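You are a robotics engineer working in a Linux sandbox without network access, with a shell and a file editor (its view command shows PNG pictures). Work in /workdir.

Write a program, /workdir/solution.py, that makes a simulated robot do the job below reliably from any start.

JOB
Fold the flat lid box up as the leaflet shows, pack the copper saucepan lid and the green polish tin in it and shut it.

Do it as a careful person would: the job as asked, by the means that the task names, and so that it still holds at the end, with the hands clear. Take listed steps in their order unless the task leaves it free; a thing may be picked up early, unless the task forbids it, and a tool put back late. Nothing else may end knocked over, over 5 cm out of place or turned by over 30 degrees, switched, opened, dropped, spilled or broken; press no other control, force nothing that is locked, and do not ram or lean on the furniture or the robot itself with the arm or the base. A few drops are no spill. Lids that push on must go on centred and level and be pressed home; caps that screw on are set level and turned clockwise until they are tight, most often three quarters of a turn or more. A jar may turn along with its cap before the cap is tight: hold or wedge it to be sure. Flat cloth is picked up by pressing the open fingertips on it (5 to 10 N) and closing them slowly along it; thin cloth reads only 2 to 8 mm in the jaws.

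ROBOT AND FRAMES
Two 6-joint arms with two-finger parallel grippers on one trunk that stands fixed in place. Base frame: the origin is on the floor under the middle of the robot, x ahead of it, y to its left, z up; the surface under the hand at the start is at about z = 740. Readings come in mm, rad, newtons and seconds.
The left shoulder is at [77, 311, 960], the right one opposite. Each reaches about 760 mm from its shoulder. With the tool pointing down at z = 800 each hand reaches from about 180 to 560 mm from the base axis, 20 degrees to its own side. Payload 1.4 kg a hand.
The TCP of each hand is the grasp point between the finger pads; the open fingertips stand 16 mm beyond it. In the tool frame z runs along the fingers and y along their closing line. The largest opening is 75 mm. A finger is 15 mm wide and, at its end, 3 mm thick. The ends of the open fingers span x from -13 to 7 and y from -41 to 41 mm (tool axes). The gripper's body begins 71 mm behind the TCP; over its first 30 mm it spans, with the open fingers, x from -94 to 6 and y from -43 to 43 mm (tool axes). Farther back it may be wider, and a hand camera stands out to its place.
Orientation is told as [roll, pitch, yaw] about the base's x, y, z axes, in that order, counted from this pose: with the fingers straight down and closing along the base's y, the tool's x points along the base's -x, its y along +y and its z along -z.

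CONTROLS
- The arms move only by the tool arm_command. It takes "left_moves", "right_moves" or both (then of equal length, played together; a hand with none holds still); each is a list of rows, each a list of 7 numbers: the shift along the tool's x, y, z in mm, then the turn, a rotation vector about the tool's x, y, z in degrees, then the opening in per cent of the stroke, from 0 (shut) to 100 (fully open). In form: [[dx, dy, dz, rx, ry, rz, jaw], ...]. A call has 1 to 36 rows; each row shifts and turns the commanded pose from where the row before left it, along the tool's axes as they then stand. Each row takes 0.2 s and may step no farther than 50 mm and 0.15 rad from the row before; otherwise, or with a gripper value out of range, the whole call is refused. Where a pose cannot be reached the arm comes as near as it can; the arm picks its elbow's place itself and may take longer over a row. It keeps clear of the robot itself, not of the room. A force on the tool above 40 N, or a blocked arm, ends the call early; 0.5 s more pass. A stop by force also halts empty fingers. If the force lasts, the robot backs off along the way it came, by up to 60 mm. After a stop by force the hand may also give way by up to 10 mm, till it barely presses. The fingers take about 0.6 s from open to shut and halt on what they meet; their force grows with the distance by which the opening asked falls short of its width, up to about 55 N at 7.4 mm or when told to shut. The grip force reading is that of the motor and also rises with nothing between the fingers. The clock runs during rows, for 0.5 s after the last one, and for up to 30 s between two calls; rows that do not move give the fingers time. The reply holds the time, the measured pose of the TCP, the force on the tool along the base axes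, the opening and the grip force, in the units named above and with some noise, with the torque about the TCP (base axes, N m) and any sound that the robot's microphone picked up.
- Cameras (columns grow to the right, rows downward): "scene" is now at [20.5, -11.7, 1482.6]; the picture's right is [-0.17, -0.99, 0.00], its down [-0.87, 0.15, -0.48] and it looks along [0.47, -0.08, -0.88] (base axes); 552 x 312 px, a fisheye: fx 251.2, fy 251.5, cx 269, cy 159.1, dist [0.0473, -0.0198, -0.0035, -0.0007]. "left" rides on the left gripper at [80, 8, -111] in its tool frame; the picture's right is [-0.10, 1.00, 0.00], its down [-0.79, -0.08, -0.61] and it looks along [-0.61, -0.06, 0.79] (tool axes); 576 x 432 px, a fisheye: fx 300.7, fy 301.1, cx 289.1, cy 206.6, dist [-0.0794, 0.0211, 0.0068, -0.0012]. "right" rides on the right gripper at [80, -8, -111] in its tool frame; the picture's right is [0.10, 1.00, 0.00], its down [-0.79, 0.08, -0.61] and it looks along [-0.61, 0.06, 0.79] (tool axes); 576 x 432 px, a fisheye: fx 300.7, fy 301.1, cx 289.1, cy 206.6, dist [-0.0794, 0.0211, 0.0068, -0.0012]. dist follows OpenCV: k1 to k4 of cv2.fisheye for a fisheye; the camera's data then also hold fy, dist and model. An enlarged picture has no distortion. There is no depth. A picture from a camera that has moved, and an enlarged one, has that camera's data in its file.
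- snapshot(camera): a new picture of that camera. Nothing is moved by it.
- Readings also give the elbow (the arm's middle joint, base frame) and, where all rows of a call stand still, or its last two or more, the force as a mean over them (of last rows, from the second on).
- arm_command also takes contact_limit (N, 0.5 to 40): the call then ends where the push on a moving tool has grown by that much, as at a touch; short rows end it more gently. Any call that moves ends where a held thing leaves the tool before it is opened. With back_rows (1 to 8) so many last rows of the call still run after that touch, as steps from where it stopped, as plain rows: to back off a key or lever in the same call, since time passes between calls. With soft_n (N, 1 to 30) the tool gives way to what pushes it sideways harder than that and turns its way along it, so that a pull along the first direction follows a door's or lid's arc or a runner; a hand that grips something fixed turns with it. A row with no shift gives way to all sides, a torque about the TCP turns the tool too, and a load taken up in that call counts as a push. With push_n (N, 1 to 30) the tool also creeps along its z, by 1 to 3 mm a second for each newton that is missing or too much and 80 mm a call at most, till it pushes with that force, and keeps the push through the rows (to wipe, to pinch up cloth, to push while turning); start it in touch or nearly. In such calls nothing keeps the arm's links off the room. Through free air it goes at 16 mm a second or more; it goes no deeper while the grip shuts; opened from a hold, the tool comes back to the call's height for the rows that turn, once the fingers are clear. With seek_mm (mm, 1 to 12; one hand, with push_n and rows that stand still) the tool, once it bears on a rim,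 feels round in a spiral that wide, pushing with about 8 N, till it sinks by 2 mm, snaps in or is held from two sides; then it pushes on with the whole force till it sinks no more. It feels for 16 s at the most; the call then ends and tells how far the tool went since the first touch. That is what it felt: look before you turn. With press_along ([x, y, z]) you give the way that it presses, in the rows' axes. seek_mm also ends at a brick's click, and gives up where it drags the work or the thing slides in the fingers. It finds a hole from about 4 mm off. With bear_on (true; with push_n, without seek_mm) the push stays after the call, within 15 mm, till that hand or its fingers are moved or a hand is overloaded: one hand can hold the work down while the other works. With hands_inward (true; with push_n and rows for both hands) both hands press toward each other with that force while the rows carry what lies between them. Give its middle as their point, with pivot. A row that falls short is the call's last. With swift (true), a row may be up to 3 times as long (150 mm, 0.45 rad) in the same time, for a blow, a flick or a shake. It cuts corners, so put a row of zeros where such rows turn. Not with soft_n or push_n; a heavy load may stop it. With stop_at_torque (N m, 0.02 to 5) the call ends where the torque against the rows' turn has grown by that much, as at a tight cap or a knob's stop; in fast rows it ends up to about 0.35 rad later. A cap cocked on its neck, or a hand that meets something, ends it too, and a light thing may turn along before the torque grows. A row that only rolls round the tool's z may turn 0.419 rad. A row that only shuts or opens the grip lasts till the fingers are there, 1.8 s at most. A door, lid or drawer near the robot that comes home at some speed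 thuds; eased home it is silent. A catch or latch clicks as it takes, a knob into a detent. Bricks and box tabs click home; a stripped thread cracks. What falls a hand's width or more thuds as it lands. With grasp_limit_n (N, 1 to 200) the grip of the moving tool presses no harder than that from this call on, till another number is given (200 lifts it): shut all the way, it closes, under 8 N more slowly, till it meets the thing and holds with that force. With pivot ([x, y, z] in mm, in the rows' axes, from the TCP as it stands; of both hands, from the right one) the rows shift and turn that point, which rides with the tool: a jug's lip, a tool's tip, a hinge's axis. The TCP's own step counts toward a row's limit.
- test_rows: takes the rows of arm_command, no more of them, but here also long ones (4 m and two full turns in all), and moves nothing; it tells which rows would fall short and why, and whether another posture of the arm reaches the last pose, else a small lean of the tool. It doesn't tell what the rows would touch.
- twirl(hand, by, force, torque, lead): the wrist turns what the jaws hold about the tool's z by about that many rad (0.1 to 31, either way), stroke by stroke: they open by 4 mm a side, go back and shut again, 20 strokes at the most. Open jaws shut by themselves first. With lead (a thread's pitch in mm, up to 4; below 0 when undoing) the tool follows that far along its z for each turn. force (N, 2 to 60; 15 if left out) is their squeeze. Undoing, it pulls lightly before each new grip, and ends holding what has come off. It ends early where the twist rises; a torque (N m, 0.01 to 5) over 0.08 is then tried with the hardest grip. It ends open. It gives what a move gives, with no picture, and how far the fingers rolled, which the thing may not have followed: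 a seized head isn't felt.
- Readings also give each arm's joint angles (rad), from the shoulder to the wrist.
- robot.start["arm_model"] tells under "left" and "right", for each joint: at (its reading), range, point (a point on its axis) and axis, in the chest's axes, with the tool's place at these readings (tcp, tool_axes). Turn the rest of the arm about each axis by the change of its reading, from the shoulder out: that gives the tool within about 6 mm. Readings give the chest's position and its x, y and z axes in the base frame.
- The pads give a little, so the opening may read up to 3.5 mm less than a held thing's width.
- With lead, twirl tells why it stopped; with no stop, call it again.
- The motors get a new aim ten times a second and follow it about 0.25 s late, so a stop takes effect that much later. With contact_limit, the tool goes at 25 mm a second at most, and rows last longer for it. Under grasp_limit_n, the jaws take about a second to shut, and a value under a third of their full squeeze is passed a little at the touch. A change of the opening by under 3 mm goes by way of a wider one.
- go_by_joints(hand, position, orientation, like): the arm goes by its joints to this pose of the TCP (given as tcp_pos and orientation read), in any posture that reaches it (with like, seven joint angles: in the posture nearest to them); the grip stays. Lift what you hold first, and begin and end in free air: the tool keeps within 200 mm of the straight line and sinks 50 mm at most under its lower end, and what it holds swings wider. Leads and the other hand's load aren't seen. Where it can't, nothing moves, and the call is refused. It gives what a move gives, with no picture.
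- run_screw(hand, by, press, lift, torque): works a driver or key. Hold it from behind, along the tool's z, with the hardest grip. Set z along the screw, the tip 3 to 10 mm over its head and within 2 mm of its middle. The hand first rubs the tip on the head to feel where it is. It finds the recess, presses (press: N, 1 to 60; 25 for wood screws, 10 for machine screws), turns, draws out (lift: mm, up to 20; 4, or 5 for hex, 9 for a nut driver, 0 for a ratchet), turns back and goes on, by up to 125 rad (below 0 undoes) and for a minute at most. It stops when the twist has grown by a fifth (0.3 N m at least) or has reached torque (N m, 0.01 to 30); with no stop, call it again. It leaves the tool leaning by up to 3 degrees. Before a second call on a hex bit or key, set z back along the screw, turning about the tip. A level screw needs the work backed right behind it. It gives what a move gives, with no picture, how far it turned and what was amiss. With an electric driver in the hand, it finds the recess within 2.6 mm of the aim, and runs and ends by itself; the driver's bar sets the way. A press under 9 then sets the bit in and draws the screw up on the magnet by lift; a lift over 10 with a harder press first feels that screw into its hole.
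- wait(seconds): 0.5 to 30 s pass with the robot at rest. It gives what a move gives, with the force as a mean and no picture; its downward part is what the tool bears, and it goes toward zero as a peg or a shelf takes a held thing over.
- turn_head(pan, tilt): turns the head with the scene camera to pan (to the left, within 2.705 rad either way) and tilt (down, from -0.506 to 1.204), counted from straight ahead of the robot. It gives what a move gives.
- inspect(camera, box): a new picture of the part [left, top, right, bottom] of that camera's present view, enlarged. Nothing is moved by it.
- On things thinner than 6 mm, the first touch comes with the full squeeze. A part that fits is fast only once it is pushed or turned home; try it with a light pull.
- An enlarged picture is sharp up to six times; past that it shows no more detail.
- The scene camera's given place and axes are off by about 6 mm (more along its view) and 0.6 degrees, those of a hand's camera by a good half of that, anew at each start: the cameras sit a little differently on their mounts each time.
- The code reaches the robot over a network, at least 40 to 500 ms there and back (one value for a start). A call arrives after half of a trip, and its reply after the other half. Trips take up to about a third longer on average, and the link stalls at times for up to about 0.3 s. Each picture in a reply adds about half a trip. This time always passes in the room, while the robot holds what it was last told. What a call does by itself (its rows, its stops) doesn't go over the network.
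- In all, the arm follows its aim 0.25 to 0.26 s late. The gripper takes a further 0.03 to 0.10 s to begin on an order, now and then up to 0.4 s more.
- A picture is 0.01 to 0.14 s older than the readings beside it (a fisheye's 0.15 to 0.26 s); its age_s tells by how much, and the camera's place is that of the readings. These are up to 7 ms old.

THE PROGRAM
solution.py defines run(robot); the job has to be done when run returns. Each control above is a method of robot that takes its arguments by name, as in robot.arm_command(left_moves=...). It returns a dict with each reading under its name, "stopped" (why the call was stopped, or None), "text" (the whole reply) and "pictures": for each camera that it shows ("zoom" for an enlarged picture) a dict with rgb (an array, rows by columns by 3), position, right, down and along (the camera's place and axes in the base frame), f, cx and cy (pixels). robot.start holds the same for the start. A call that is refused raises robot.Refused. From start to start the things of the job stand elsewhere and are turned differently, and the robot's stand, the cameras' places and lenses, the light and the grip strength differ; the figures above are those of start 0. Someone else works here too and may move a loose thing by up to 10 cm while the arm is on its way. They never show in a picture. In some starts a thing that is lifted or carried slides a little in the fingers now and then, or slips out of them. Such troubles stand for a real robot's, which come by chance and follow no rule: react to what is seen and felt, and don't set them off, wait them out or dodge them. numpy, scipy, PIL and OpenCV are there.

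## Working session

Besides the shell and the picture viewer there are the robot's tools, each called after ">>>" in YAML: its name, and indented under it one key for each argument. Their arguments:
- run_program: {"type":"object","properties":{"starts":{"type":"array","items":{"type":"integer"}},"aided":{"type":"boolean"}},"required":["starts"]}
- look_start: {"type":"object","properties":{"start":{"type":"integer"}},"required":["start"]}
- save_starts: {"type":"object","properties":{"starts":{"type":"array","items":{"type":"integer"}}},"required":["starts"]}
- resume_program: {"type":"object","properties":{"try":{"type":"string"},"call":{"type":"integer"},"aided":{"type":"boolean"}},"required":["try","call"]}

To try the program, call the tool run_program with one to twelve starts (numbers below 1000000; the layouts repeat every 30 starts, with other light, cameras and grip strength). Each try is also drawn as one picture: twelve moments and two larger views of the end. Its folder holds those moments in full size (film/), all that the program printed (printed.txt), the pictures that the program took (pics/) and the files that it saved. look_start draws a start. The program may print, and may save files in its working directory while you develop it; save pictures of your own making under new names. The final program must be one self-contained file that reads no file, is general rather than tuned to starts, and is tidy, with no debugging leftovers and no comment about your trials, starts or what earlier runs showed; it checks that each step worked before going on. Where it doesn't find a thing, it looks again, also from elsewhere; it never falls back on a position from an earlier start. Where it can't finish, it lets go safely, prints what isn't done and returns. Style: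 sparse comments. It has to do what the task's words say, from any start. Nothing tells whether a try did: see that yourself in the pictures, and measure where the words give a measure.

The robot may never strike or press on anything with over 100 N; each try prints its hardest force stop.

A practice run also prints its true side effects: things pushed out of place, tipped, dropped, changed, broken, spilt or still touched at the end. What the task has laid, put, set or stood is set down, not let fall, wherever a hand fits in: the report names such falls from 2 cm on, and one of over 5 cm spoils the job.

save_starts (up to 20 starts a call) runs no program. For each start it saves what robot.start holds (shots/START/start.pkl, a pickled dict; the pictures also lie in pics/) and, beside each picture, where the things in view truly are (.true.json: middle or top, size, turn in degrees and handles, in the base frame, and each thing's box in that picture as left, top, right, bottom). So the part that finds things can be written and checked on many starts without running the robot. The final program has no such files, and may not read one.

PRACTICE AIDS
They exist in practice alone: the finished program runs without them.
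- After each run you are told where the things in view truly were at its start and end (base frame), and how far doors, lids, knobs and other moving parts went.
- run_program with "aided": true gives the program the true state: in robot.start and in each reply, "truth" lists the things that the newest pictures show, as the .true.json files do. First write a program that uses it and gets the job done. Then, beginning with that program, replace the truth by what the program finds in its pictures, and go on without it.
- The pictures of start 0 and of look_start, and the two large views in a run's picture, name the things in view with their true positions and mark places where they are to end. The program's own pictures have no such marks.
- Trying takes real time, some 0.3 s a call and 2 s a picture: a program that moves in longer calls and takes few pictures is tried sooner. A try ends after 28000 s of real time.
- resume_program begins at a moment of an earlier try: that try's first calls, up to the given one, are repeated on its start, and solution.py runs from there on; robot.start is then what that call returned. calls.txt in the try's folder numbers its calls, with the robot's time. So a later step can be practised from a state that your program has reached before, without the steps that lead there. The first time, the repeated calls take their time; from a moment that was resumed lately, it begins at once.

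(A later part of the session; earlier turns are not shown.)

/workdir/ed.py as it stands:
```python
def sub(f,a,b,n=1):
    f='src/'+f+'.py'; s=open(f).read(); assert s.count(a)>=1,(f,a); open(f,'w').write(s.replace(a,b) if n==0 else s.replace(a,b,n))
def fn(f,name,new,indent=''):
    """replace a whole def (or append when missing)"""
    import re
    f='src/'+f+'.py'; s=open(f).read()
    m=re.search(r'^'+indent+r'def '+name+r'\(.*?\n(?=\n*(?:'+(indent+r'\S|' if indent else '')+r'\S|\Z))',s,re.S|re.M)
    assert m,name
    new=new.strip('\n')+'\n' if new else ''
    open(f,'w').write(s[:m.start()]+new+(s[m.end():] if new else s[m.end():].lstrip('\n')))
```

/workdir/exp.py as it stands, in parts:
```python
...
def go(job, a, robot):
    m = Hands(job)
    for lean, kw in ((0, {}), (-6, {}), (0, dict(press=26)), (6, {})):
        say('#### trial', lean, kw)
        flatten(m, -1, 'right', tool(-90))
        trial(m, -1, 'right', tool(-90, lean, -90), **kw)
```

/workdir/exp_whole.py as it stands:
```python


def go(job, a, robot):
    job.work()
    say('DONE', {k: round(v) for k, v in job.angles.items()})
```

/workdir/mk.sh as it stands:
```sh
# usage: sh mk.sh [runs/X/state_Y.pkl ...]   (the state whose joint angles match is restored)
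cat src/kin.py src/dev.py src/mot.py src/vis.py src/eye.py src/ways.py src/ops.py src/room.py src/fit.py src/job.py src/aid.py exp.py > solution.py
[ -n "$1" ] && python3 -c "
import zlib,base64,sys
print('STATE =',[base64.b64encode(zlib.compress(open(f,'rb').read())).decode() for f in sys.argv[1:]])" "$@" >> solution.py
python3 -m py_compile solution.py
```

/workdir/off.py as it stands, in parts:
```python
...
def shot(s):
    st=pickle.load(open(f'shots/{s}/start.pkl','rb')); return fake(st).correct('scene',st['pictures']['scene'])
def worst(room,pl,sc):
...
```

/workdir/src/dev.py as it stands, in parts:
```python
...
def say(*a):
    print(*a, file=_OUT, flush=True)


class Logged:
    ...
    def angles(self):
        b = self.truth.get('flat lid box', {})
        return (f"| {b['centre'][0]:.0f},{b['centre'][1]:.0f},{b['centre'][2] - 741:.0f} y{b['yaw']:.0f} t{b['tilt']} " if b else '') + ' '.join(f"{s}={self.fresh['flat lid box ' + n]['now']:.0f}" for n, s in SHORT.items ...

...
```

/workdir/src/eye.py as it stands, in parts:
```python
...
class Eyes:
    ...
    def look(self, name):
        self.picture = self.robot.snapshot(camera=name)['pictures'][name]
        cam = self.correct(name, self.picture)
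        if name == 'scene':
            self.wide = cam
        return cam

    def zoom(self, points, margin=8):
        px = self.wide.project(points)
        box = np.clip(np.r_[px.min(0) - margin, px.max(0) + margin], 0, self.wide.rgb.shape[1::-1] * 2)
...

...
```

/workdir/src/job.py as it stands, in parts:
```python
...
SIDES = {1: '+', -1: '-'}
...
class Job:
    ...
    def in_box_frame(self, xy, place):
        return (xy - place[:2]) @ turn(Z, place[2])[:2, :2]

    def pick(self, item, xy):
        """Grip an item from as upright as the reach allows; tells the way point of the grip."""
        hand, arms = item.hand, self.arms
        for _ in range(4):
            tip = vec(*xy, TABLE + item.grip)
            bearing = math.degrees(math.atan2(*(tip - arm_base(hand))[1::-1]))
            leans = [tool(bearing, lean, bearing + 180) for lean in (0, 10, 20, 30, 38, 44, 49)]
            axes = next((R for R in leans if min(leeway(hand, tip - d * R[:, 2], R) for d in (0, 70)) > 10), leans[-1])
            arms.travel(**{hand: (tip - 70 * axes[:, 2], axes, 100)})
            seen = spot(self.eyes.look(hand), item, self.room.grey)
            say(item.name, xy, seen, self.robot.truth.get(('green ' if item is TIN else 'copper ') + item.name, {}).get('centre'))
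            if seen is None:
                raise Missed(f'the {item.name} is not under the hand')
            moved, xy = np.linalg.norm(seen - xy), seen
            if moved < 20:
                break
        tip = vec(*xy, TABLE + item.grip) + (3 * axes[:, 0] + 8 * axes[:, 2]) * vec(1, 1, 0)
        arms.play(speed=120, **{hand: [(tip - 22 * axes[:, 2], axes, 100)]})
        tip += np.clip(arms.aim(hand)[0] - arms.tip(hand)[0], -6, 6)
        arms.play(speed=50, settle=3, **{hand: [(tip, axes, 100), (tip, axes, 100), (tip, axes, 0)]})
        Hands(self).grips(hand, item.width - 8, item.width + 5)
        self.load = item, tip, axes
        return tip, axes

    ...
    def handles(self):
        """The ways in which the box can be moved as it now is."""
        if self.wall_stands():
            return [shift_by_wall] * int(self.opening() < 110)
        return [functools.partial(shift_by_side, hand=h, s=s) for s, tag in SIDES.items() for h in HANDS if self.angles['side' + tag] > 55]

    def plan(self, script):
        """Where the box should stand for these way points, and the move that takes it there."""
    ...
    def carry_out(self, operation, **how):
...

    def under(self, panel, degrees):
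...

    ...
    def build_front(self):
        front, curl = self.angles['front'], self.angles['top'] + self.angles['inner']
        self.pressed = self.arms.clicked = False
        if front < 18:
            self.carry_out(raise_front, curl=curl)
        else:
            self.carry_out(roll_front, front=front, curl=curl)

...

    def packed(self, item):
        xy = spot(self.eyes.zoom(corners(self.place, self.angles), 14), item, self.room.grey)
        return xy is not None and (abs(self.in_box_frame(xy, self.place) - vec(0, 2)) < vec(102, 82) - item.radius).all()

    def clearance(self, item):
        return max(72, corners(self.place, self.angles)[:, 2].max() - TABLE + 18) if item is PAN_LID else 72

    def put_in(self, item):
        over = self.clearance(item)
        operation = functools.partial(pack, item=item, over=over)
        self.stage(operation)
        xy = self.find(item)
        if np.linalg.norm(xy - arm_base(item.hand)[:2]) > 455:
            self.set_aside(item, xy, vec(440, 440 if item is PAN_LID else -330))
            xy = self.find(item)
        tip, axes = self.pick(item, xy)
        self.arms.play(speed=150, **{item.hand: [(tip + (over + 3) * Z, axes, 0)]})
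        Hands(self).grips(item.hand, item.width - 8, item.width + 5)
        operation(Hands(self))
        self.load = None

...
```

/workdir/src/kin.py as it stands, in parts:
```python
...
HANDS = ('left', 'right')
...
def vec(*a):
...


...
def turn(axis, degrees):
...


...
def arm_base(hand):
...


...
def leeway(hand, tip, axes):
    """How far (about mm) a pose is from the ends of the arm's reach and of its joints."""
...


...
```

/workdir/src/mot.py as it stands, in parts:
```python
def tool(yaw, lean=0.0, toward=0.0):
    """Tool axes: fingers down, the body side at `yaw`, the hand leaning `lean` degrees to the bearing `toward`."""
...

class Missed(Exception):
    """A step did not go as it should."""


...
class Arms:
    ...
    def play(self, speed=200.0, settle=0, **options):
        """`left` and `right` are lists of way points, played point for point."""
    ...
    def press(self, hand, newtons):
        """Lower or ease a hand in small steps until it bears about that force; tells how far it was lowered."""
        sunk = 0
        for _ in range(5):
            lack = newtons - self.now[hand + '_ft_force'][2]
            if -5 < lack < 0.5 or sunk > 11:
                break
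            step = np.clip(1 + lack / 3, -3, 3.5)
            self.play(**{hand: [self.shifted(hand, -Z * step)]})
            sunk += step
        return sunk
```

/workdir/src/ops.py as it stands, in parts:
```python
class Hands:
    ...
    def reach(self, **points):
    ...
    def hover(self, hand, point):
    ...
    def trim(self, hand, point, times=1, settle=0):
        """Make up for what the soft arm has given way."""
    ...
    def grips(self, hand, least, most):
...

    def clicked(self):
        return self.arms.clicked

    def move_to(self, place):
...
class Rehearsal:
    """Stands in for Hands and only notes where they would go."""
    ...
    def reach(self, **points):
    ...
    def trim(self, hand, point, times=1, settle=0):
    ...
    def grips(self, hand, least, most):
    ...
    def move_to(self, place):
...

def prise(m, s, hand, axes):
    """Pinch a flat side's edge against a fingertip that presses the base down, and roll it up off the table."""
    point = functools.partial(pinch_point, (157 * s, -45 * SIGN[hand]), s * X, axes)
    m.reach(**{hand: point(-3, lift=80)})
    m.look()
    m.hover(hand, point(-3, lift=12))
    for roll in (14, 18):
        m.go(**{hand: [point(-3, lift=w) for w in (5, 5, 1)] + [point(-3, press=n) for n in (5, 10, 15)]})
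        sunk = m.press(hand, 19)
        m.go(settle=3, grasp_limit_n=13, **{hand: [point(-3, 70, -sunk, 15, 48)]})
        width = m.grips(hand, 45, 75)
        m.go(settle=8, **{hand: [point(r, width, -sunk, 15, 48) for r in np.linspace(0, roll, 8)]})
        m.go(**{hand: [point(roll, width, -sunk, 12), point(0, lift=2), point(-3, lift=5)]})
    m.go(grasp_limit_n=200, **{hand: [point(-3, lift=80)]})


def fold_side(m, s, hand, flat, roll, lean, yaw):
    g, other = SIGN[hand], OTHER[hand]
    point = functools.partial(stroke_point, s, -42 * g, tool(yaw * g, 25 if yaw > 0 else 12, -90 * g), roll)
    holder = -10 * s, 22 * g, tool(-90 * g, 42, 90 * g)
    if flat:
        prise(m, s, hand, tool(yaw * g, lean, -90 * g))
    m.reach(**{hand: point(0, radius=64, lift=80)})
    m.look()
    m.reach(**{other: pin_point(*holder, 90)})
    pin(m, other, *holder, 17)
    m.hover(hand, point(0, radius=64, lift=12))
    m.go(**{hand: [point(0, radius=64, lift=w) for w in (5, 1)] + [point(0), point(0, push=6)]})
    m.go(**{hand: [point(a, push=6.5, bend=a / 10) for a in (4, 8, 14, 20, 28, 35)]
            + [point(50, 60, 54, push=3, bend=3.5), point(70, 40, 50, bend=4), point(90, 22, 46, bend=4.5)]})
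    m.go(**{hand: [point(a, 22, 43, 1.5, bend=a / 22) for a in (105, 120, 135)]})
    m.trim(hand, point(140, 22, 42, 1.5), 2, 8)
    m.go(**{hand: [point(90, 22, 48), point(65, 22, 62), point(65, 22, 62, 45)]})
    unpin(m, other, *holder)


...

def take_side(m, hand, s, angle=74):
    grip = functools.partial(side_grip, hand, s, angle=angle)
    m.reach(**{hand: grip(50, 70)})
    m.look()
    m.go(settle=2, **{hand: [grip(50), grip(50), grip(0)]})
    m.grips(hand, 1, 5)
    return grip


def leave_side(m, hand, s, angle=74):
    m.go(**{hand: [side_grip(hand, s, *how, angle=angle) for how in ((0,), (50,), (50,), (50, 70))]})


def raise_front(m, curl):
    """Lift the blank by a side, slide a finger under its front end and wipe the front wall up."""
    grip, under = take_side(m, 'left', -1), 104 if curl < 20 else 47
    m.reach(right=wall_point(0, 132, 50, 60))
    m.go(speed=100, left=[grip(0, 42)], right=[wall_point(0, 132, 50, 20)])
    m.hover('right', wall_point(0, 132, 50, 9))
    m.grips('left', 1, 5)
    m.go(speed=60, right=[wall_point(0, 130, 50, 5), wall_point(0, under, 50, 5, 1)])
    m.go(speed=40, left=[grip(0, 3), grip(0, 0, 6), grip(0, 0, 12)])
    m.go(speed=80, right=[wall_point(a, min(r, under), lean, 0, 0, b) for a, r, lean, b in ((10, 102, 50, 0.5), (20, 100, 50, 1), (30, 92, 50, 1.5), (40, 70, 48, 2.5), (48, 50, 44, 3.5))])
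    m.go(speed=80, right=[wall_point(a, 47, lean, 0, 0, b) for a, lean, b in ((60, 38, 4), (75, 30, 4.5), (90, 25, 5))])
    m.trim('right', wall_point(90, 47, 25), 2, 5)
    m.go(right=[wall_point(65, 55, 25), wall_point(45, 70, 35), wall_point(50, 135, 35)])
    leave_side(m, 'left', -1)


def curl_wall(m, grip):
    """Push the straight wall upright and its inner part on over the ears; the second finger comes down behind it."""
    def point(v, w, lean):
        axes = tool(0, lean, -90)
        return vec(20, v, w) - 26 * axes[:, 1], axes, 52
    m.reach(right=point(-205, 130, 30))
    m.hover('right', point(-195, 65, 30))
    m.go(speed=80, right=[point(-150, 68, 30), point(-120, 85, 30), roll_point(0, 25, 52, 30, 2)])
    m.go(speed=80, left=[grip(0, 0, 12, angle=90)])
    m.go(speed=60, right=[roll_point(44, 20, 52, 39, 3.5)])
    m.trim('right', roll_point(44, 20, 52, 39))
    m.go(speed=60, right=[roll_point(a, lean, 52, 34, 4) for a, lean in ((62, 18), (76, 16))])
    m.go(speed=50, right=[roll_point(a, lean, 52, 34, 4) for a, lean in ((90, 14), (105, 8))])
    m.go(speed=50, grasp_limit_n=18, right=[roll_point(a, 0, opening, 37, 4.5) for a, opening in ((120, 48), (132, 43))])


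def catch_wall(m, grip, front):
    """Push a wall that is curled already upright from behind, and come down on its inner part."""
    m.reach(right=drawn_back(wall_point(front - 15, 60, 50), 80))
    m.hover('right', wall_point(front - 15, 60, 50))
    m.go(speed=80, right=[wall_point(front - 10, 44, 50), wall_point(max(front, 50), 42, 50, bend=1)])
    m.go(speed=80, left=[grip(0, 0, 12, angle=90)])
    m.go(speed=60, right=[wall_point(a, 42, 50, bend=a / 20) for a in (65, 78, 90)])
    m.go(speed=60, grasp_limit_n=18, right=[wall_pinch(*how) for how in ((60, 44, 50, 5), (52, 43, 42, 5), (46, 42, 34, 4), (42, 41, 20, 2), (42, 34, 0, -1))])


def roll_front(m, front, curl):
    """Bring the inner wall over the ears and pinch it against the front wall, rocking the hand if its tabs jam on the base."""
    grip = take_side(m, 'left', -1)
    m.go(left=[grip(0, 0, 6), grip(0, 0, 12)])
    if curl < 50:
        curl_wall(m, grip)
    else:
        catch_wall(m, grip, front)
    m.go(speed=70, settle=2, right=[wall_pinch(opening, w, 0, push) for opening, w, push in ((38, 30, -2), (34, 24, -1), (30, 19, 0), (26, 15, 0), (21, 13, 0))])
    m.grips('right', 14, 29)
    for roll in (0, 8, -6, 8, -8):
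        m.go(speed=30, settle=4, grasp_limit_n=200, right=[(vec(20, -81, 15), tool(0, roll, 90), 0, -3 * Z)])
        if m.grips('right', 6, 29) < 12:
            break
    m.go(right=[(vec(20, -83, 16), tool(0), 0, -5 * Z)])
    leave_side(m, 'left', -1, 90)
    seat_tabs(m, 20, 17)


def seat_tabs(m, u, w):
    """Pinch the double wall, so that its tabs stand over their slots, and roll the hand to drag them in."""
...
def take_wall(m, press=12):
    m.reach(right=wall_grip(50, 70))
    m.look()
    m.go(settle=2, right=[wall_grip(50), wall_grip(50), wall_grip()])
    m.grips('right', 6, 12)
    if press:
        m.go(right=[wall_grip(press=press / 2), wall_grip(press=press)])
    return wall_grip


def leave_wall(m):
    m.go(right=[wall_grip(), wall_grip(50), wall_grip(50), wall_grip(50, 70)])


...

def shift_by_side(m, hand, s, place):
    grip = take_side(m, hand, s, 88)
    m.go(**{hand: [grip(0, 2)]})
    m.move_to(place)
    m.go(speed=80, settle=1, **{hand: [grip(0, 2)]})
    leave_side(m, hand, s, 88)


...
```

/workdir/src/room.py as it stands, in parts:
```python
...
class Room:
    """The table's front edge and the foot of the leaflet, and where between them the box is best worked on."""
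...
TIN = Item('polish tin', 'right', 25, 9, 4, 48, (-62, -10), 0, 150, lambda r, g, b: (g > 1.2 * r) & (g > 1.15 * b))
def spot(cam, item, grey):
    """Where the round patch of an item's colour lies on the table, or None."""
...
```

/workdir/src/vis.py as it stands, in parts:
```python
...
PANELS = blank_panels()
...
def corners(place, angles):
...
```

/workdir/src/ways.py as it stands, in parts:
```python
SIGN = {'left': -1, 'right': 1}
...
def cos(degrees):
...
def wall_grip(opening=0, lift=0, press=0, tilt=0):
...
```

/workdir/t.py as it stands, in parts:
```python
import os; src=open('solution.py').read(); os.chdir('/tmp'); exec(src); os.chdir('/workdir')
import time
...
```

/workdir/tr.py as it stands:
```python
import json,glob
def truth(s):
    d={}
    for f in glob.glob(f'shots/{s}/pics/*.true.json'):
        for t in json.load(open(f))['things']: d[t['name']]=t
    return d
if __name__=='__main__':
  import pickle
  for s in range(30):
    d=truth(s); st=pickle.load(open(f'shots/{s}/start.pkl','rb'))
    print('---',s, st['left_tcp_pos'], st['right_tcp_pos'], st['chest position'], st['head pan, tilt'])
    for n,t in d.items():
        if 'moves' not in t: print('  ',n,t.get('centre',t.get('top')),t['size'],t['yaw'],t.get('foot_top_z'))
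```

```bash
cd /workdir && cp -r src old/src11 && cp exp_whole.py exp.py && cat > /tmp/e.py <<'E'
import sys; sys.path.insert(0,'/workdir')
from ed import *
fn('ops','prise','''
def prise(m, s, hand, axes):
    """Pinch a flat side's edge against a fingertip that presses the base down, and roll it up off the table, twice."""
    point, rolls = functools.partial(pinch_point, (157 * s, -45 * SIGN[hand]), s * X, axes), [18, 14]
    for _ in range(4):
        m.reach(**{hand: point(-3, lift=80)})
        m.look()
        m.hover(hand, point(-3, lift=12))
        m.go(**{hand: [point(-3, lift=w) for w in (5, 5, 1)] + [point(-3, press=n) for n in (5, 10, 15)]})
        sunk = m.press(hand, 18)
        m.go(settle=3, grasp_limit_n=13, **{hand: [point(-3, 70, -sunk, 15, 45)]})
        width = m.grips(hand, 40, 75)
        for roll in (1, 7, rolls[-1]):
            m.go(speed=20, **{hand: [point(roll, width, -sunk, 15, 45)]})
            sunk += m.press(hand, 18)
        m.go(settle=5, **{hand: [point(roll, width, -sunk, 15, 45)]})
        if m.grips(hand, 40, 75) > 48:
            rolls.pop()
        m.go(**{hand: [point(roll, width, -sunk, 12), point(0, lift=2), point(-3, lift=5)]})
        m.go(grasp_limit_n=200, **{hand: [point(-3, lift=80)]})
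        if not rolls:
            break
''')
sub('ops',"""for a in (105, 120, 135)]})
    m.trim(hand, point(140, 22, 42, 1.5), 2, 8)""","""for a in (105, 120, 135, 145)]})
    m.trim(hand, point(152, 22, 42, 1.5), 2, 8)""")
sub('mot',"""            if -5 < lack < 0.5 or sunk > 11:
                break
            step = np.clip(1 + lack / 3, -3, 3.5)""","""            if -4.5 < lack < 0.5 or sunk > 11:
                break
            step = np.clip(0.6 + lack / 3, -3, 3.5)""")
fn('ops','take_side','''
def take_side(m, hand, s, angle=74, yaw=90):
    grip = functools.partial(side_grip, hand, s, yaw, angle=angle)
    m.reach(**{hand: grip(50, 70)})
    m.look()
    m.go(settle=2, **{hand: [grip(50), grip(50), grip(0)]})
    m.grips(hand, 1, 5)
    return grip
''')
fn('ops','leave_side','''
def let_go(m, hand, grip):
    m.go(**{hand: [grip(0), grip(50), grip(50), grip(50, 70)]})
''')
fn('ops','leave_wall','')
sub('ops',"leave_wall(m)","let_go(m, 'right', wall_grip)",0)
sub('ops',"    leave_side(m, 'left', -1)\n","    let_go(m, 'left', grip)\n")
fn('ops','curl_wall',''); fn('ops','catch_wall','')
fn('ops','roll_front','''
def roll_front(m):
    """Push the front wall upright and its inner part on over the ears, and pinch the two together."""
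    grip = take_side(m, 'left', -1)
    m.go(left=[grip(0, 0, 6), grip(0, 0, 13)])
    m.reach(right=wall_pinch(30, 80, 50, away=160))
    m.hover('right', wall_pinch(30, 11, 50, away=137))
    m.go(speed=80, right=[wall_pinch(opening, w, 50, push, away) for opening, w, push, away in (
        (40, 10, 0, 118), (65, 10, 0, 123), (75, 20, 0.5, 112), (75, 32, 1, 81), (75, 35, 2, 49))])
    grip = functools.partial(grip, angle=90)
    m.go(speed=80, left=[grip(0, 0, 13)])
    curl = [wall_pinch(*how) for how in ((54, 46, 50, 5), (50, 44, 41, 5), (46, 42, 32, 4), (42, 41, 20, 2), (42, 35, 3, 0))]
    m.go(speed=60, grasp_limit_n=18, right=curl[:4])
    for _ in range(3):
        # Easing off lets an ear that the wall has dragged inward spring back.
        m.go(speed=60, right=curl[3:0:-1])
        m.go(speed=50, right=curl[2:])
        if m.bears('right') < 14:
            break
    m.go(speed=70, settle=2, right=[wall_pinch(opening, w, 0, push) for opening, w, push in ((38, 30, -2), (34, 24, -1), (30, 19, 0), (26, 15, 0), (21, 13, 0))])
    m.grips('right', 14, 29)
    # Rocking the hand frees tabs that jam on the base.
    for roll in (0, 8, -6, 8, -8):
        m.go(speed=30, settle=4, grasp_limit_n=200, right=[(vec(20, -81, 15), tool(0, roll, 90), 0, -3 * Z)])
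        if m.grips('right', 6, 29) < 12:
            break
    m.go(right=[(vec(20, -83, 16), tool(0), 0, -5 * Z)])
    let_go(m, 'left', grip)
    seat_tabs(m, 20, 17)
''')
sub('ops',"""    def clicked(self):
        return self.arms.clicked
""","""    def bears(self, hand):
        return self.arms.now[hand + '_ft_force'][2]

    def clicked(self):
        return self.arms.clicked
""")
sub('ops',"""    def clicked(self):
        return True
""","""    def bears(self, hand):
        return 0

    def clicked(self):
        return True
""")
fn('ops','shift_by_side','''
def shift_by_side(m, hand, s, yaw, place):
    grip = take_side(m, hand, s, 88, yaw)
    m.go(**{hand: [grip(0, 2)]})
    m.move_to(place)
    m.go(speed=80, settle=1, **{hand: [grip(0, 2)]})
    let_go(m, hand, grip)
''')
sub('ops',"""wall_grip(press=press)])
    return wall_grip
""","""wall_grip(press=press)])
""")
fn('ways','roll_point','')
fn('ways','wall_pinch','''
def wall_pinch(opening, w, lean=0, push=0, away=0):
    """The outer finger behind the front wall, the inner one over the inner wall."""
    axes = tool(0, lean, -90)
    return vec(20, -87 - away, w) + opening / 2 * axes[:, 1], axes, opening, vec(0, push, 0 if away else -3)
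''')
fn('ways','side_grip','''
def side_grip(hand, s, yaw, opening=0, lift=0, press=0, angle=90):
    g = SIGN[hand]
    axes = turn(Y, s * (90 - angle)) @ tool(yaw * g, 32 * (yaw > 0), -90 * g)
    return vec(s * (101.5 + 23 * cos(angle) + opening / 8), -30 * g, 24 + lift), axes, opening, -press * Z
''')
sub('job',"""        return [functools.partial(shift_by_side, hand=h, s=s) for s, tag in SIDES.items() for h in HANDS if self.angles['side' + tag] > 55]""",
"""        raised = [s for s in SIDES if s not in self.under('side', 55)]
        return [functools.partial(shift_by_side, hand=h, s=s, yaw=yaw) for yaw in (90, -90) for s in raised for h in HANDS]""")
sub('job',"self.carry_out(roll_front, front=front, curl=curl)","self.carry_out(roll_front)")
sub('job',"""            bearing = math.degrees(math.atan2(*(tip - arm_base(hand))[1::-1]))
            leans = [tool(bearing, lean, bearing + 180) for lean in (0, 10, 20, 30, 38, 44, 49)]
            axes = next((R for R in leans if min(leeway(hand, tip - d * R[:, 2], R) for d in (0, 70)) > 10), leans[-1])
""","""            axes = upright(hand, tip, 70)
""")
sub('job',"""        self.arms.play(speed=150, **{item.hand: [(tip + (over + 3) * Z, axes, 0)]})
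""","""        top = tip + (over + 3) * Z
        self.arms.play(speed=150, **{item.hand: [(tip + 60 * Z, axes, 0), (top, upright(item.hand, top), 0)]})
""")
sub('mot','''class Missed(''','''def upright(hand, tip, approach=0):
    """The most upright tool axes with which a hand gets to this point."""
    bearing = math.degrees(math.atan2(*(tip - arm_base(hand))[1::-1]))
    leans = [tool(bearing, lean, bearing + 180) for lean in (0, 10, 20, 30, 38, 44, 49)]
    return next((R for R in leans if min(leeway(hand, tip - d * R[:, 2], R) for d in (0, approach)) > 10), leans[-1])


class Missed(''')
fn('job','packed','''
    def packed(self, item):
        """Whether an item lies in the box; the saucepan lid has to leave room for the tin."""
        xy = spot(self.eyes.zoom(corners(self.place, self.angles), 14), item, self.room.grey)
        if xy is None:
            return False
        u, v = self.in_box_frame(xy, self.place)
        say('packed?', item.name, round(u), round(v))
        return abs(u) < 104 - item.radius and abs(v - 2) < 84 - item.radius and (item is TIN or u > -5)
''','    ')
E
python3 /tmp/e.py && sh mk.sh && grep -n "leave_\|roll_point" src/*.py; cat off.py; nproc
```

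```text
# offline helpers: exec(open('off.py').read())
import pickle,sys,glob
for f in ('kin','mot','vis','eye','ways','ops','room','fit'): exec(open(f'src/{f}.py').read())
np.set_printoptions(precision=1,suppress=True,linewidth=200)
from tr import truth
def fake(reply, err=None, mount=None):
    a=Arms.__new__(Arms); a.now=reply; a.error=err or {h:np.zeros(9) for h in HANDS}
    e=Eyes(None,a)
    if mount: e.mount=mount
    return e
def shot(s):
    st=pickle.load(open(f'shots/{s}/start.pkl','rb')); return fake(st).correct('scene',st['pictures']['scene'])
def worst(room,pl,sc):
    o=''
    for h in HANDS:
        L=[(leeway(h,*in_room(pl,h,*st[h])[:2]),i) for i,st in enumerate(sc) if h in st]
        if not L: continue
        l,i=min(L); t,A,_=in_room(pl,h,*sc[i][h]); q,sp=inverse(h,t-A@TIP,A); m=np.minimum(q-LIMITS[:,0],LIMITS[:,1]-q)
        o+=f" {h[0]}:{l:.0f}@{i}({'reach' if sp<120*m.min() else 'q%d'%(m.argmin()+1)})"
    e=[room.ease(pl,st) for st in sc]
    return o+f' all:{min(e):.0f}@{np.argmin(e)}'
2
```

```bash
cd /workdir && cat > /tmp/t.py <<'E'
exec(open('off.py').read()); say=lambda *a:None
exec(open('src/job.py').read())
import time
def J(s,place,**ang):
    j=Job.__new__(Job); j.room=Room(shot(s)); j.place=vec(*place); j.angles=dict.fromkeys(PANELS,0.0)|ang; return j
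for s,pl in ((18,(432,25,-16)),(2,(420,-120,5)),(6,(420,-105,5)),(15,(450,-116,-13))):
    j=J(s,pl,**{'side+':78,'side-':78}); t=time.time()
    for op in (roll_front,functools.partial(raise_front,curl=0)):
        sc=Rehearsal(op).script; r=j.plan(sc); print(s,round(r[0]),r[1],worst(j.room,r[1],sc),round(time.time()-t,1))
j=J(2,(498,-196,39),**{'side-':78})
for k in range(3):
    sc=Rehearsal(functools.partial(fold_side,s=1,hand='right',flat=True,roll=12,lean=4,yaw=90)).script; t=time.time(); r=j.plan(sc); print(round(r[0]),r[1],r[2] and r[2].keywords,round(time.time()-t,1)); j.place=r[1]
E
python3 /tmp/t.py
```

```text
18 10 [430. -64. -24.]  l:92@35(q6) r:32@50(q4) all:32@50 1.2
18 14 [432.  25. -16.]  l:73@1(q3) r:84@4(q5) all:59@11 2.0
2 11 [ 420. -112.   -4.]  l:116@1(q3) r:20@6(q4) all:20@6 1.6
2 12 [ 420. -112.    0.]  l:120@1(q3) r:25@4(q4) all:25@4 2.5
6 3 [410. -16.   8.]  l:80@5(q3) r:13@6(q4) all:12@5 2.4
6 7 [ 420. -105.    5.]  l:121@11(q3) r:7@4(q4) all:7@4 5.9
15 18 [ 450. -116.  -13.]  l:108@38(q4) r:38@50(reach) all:38@50 1.2
15 18 [ 450. -116.  -13.]  l:126@1(q3) r:66@4(q4) all:66@4 1.9
7 [ 370. -160.    0.] {'hand': 'right', 's': -1, 'yaw': -90, 'place': array([ 370., -160.,    0.])} 0.9
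17 [ 370. -160.    0.] None 1.1
17 [ 370. -160.    0.] None 1.3
```

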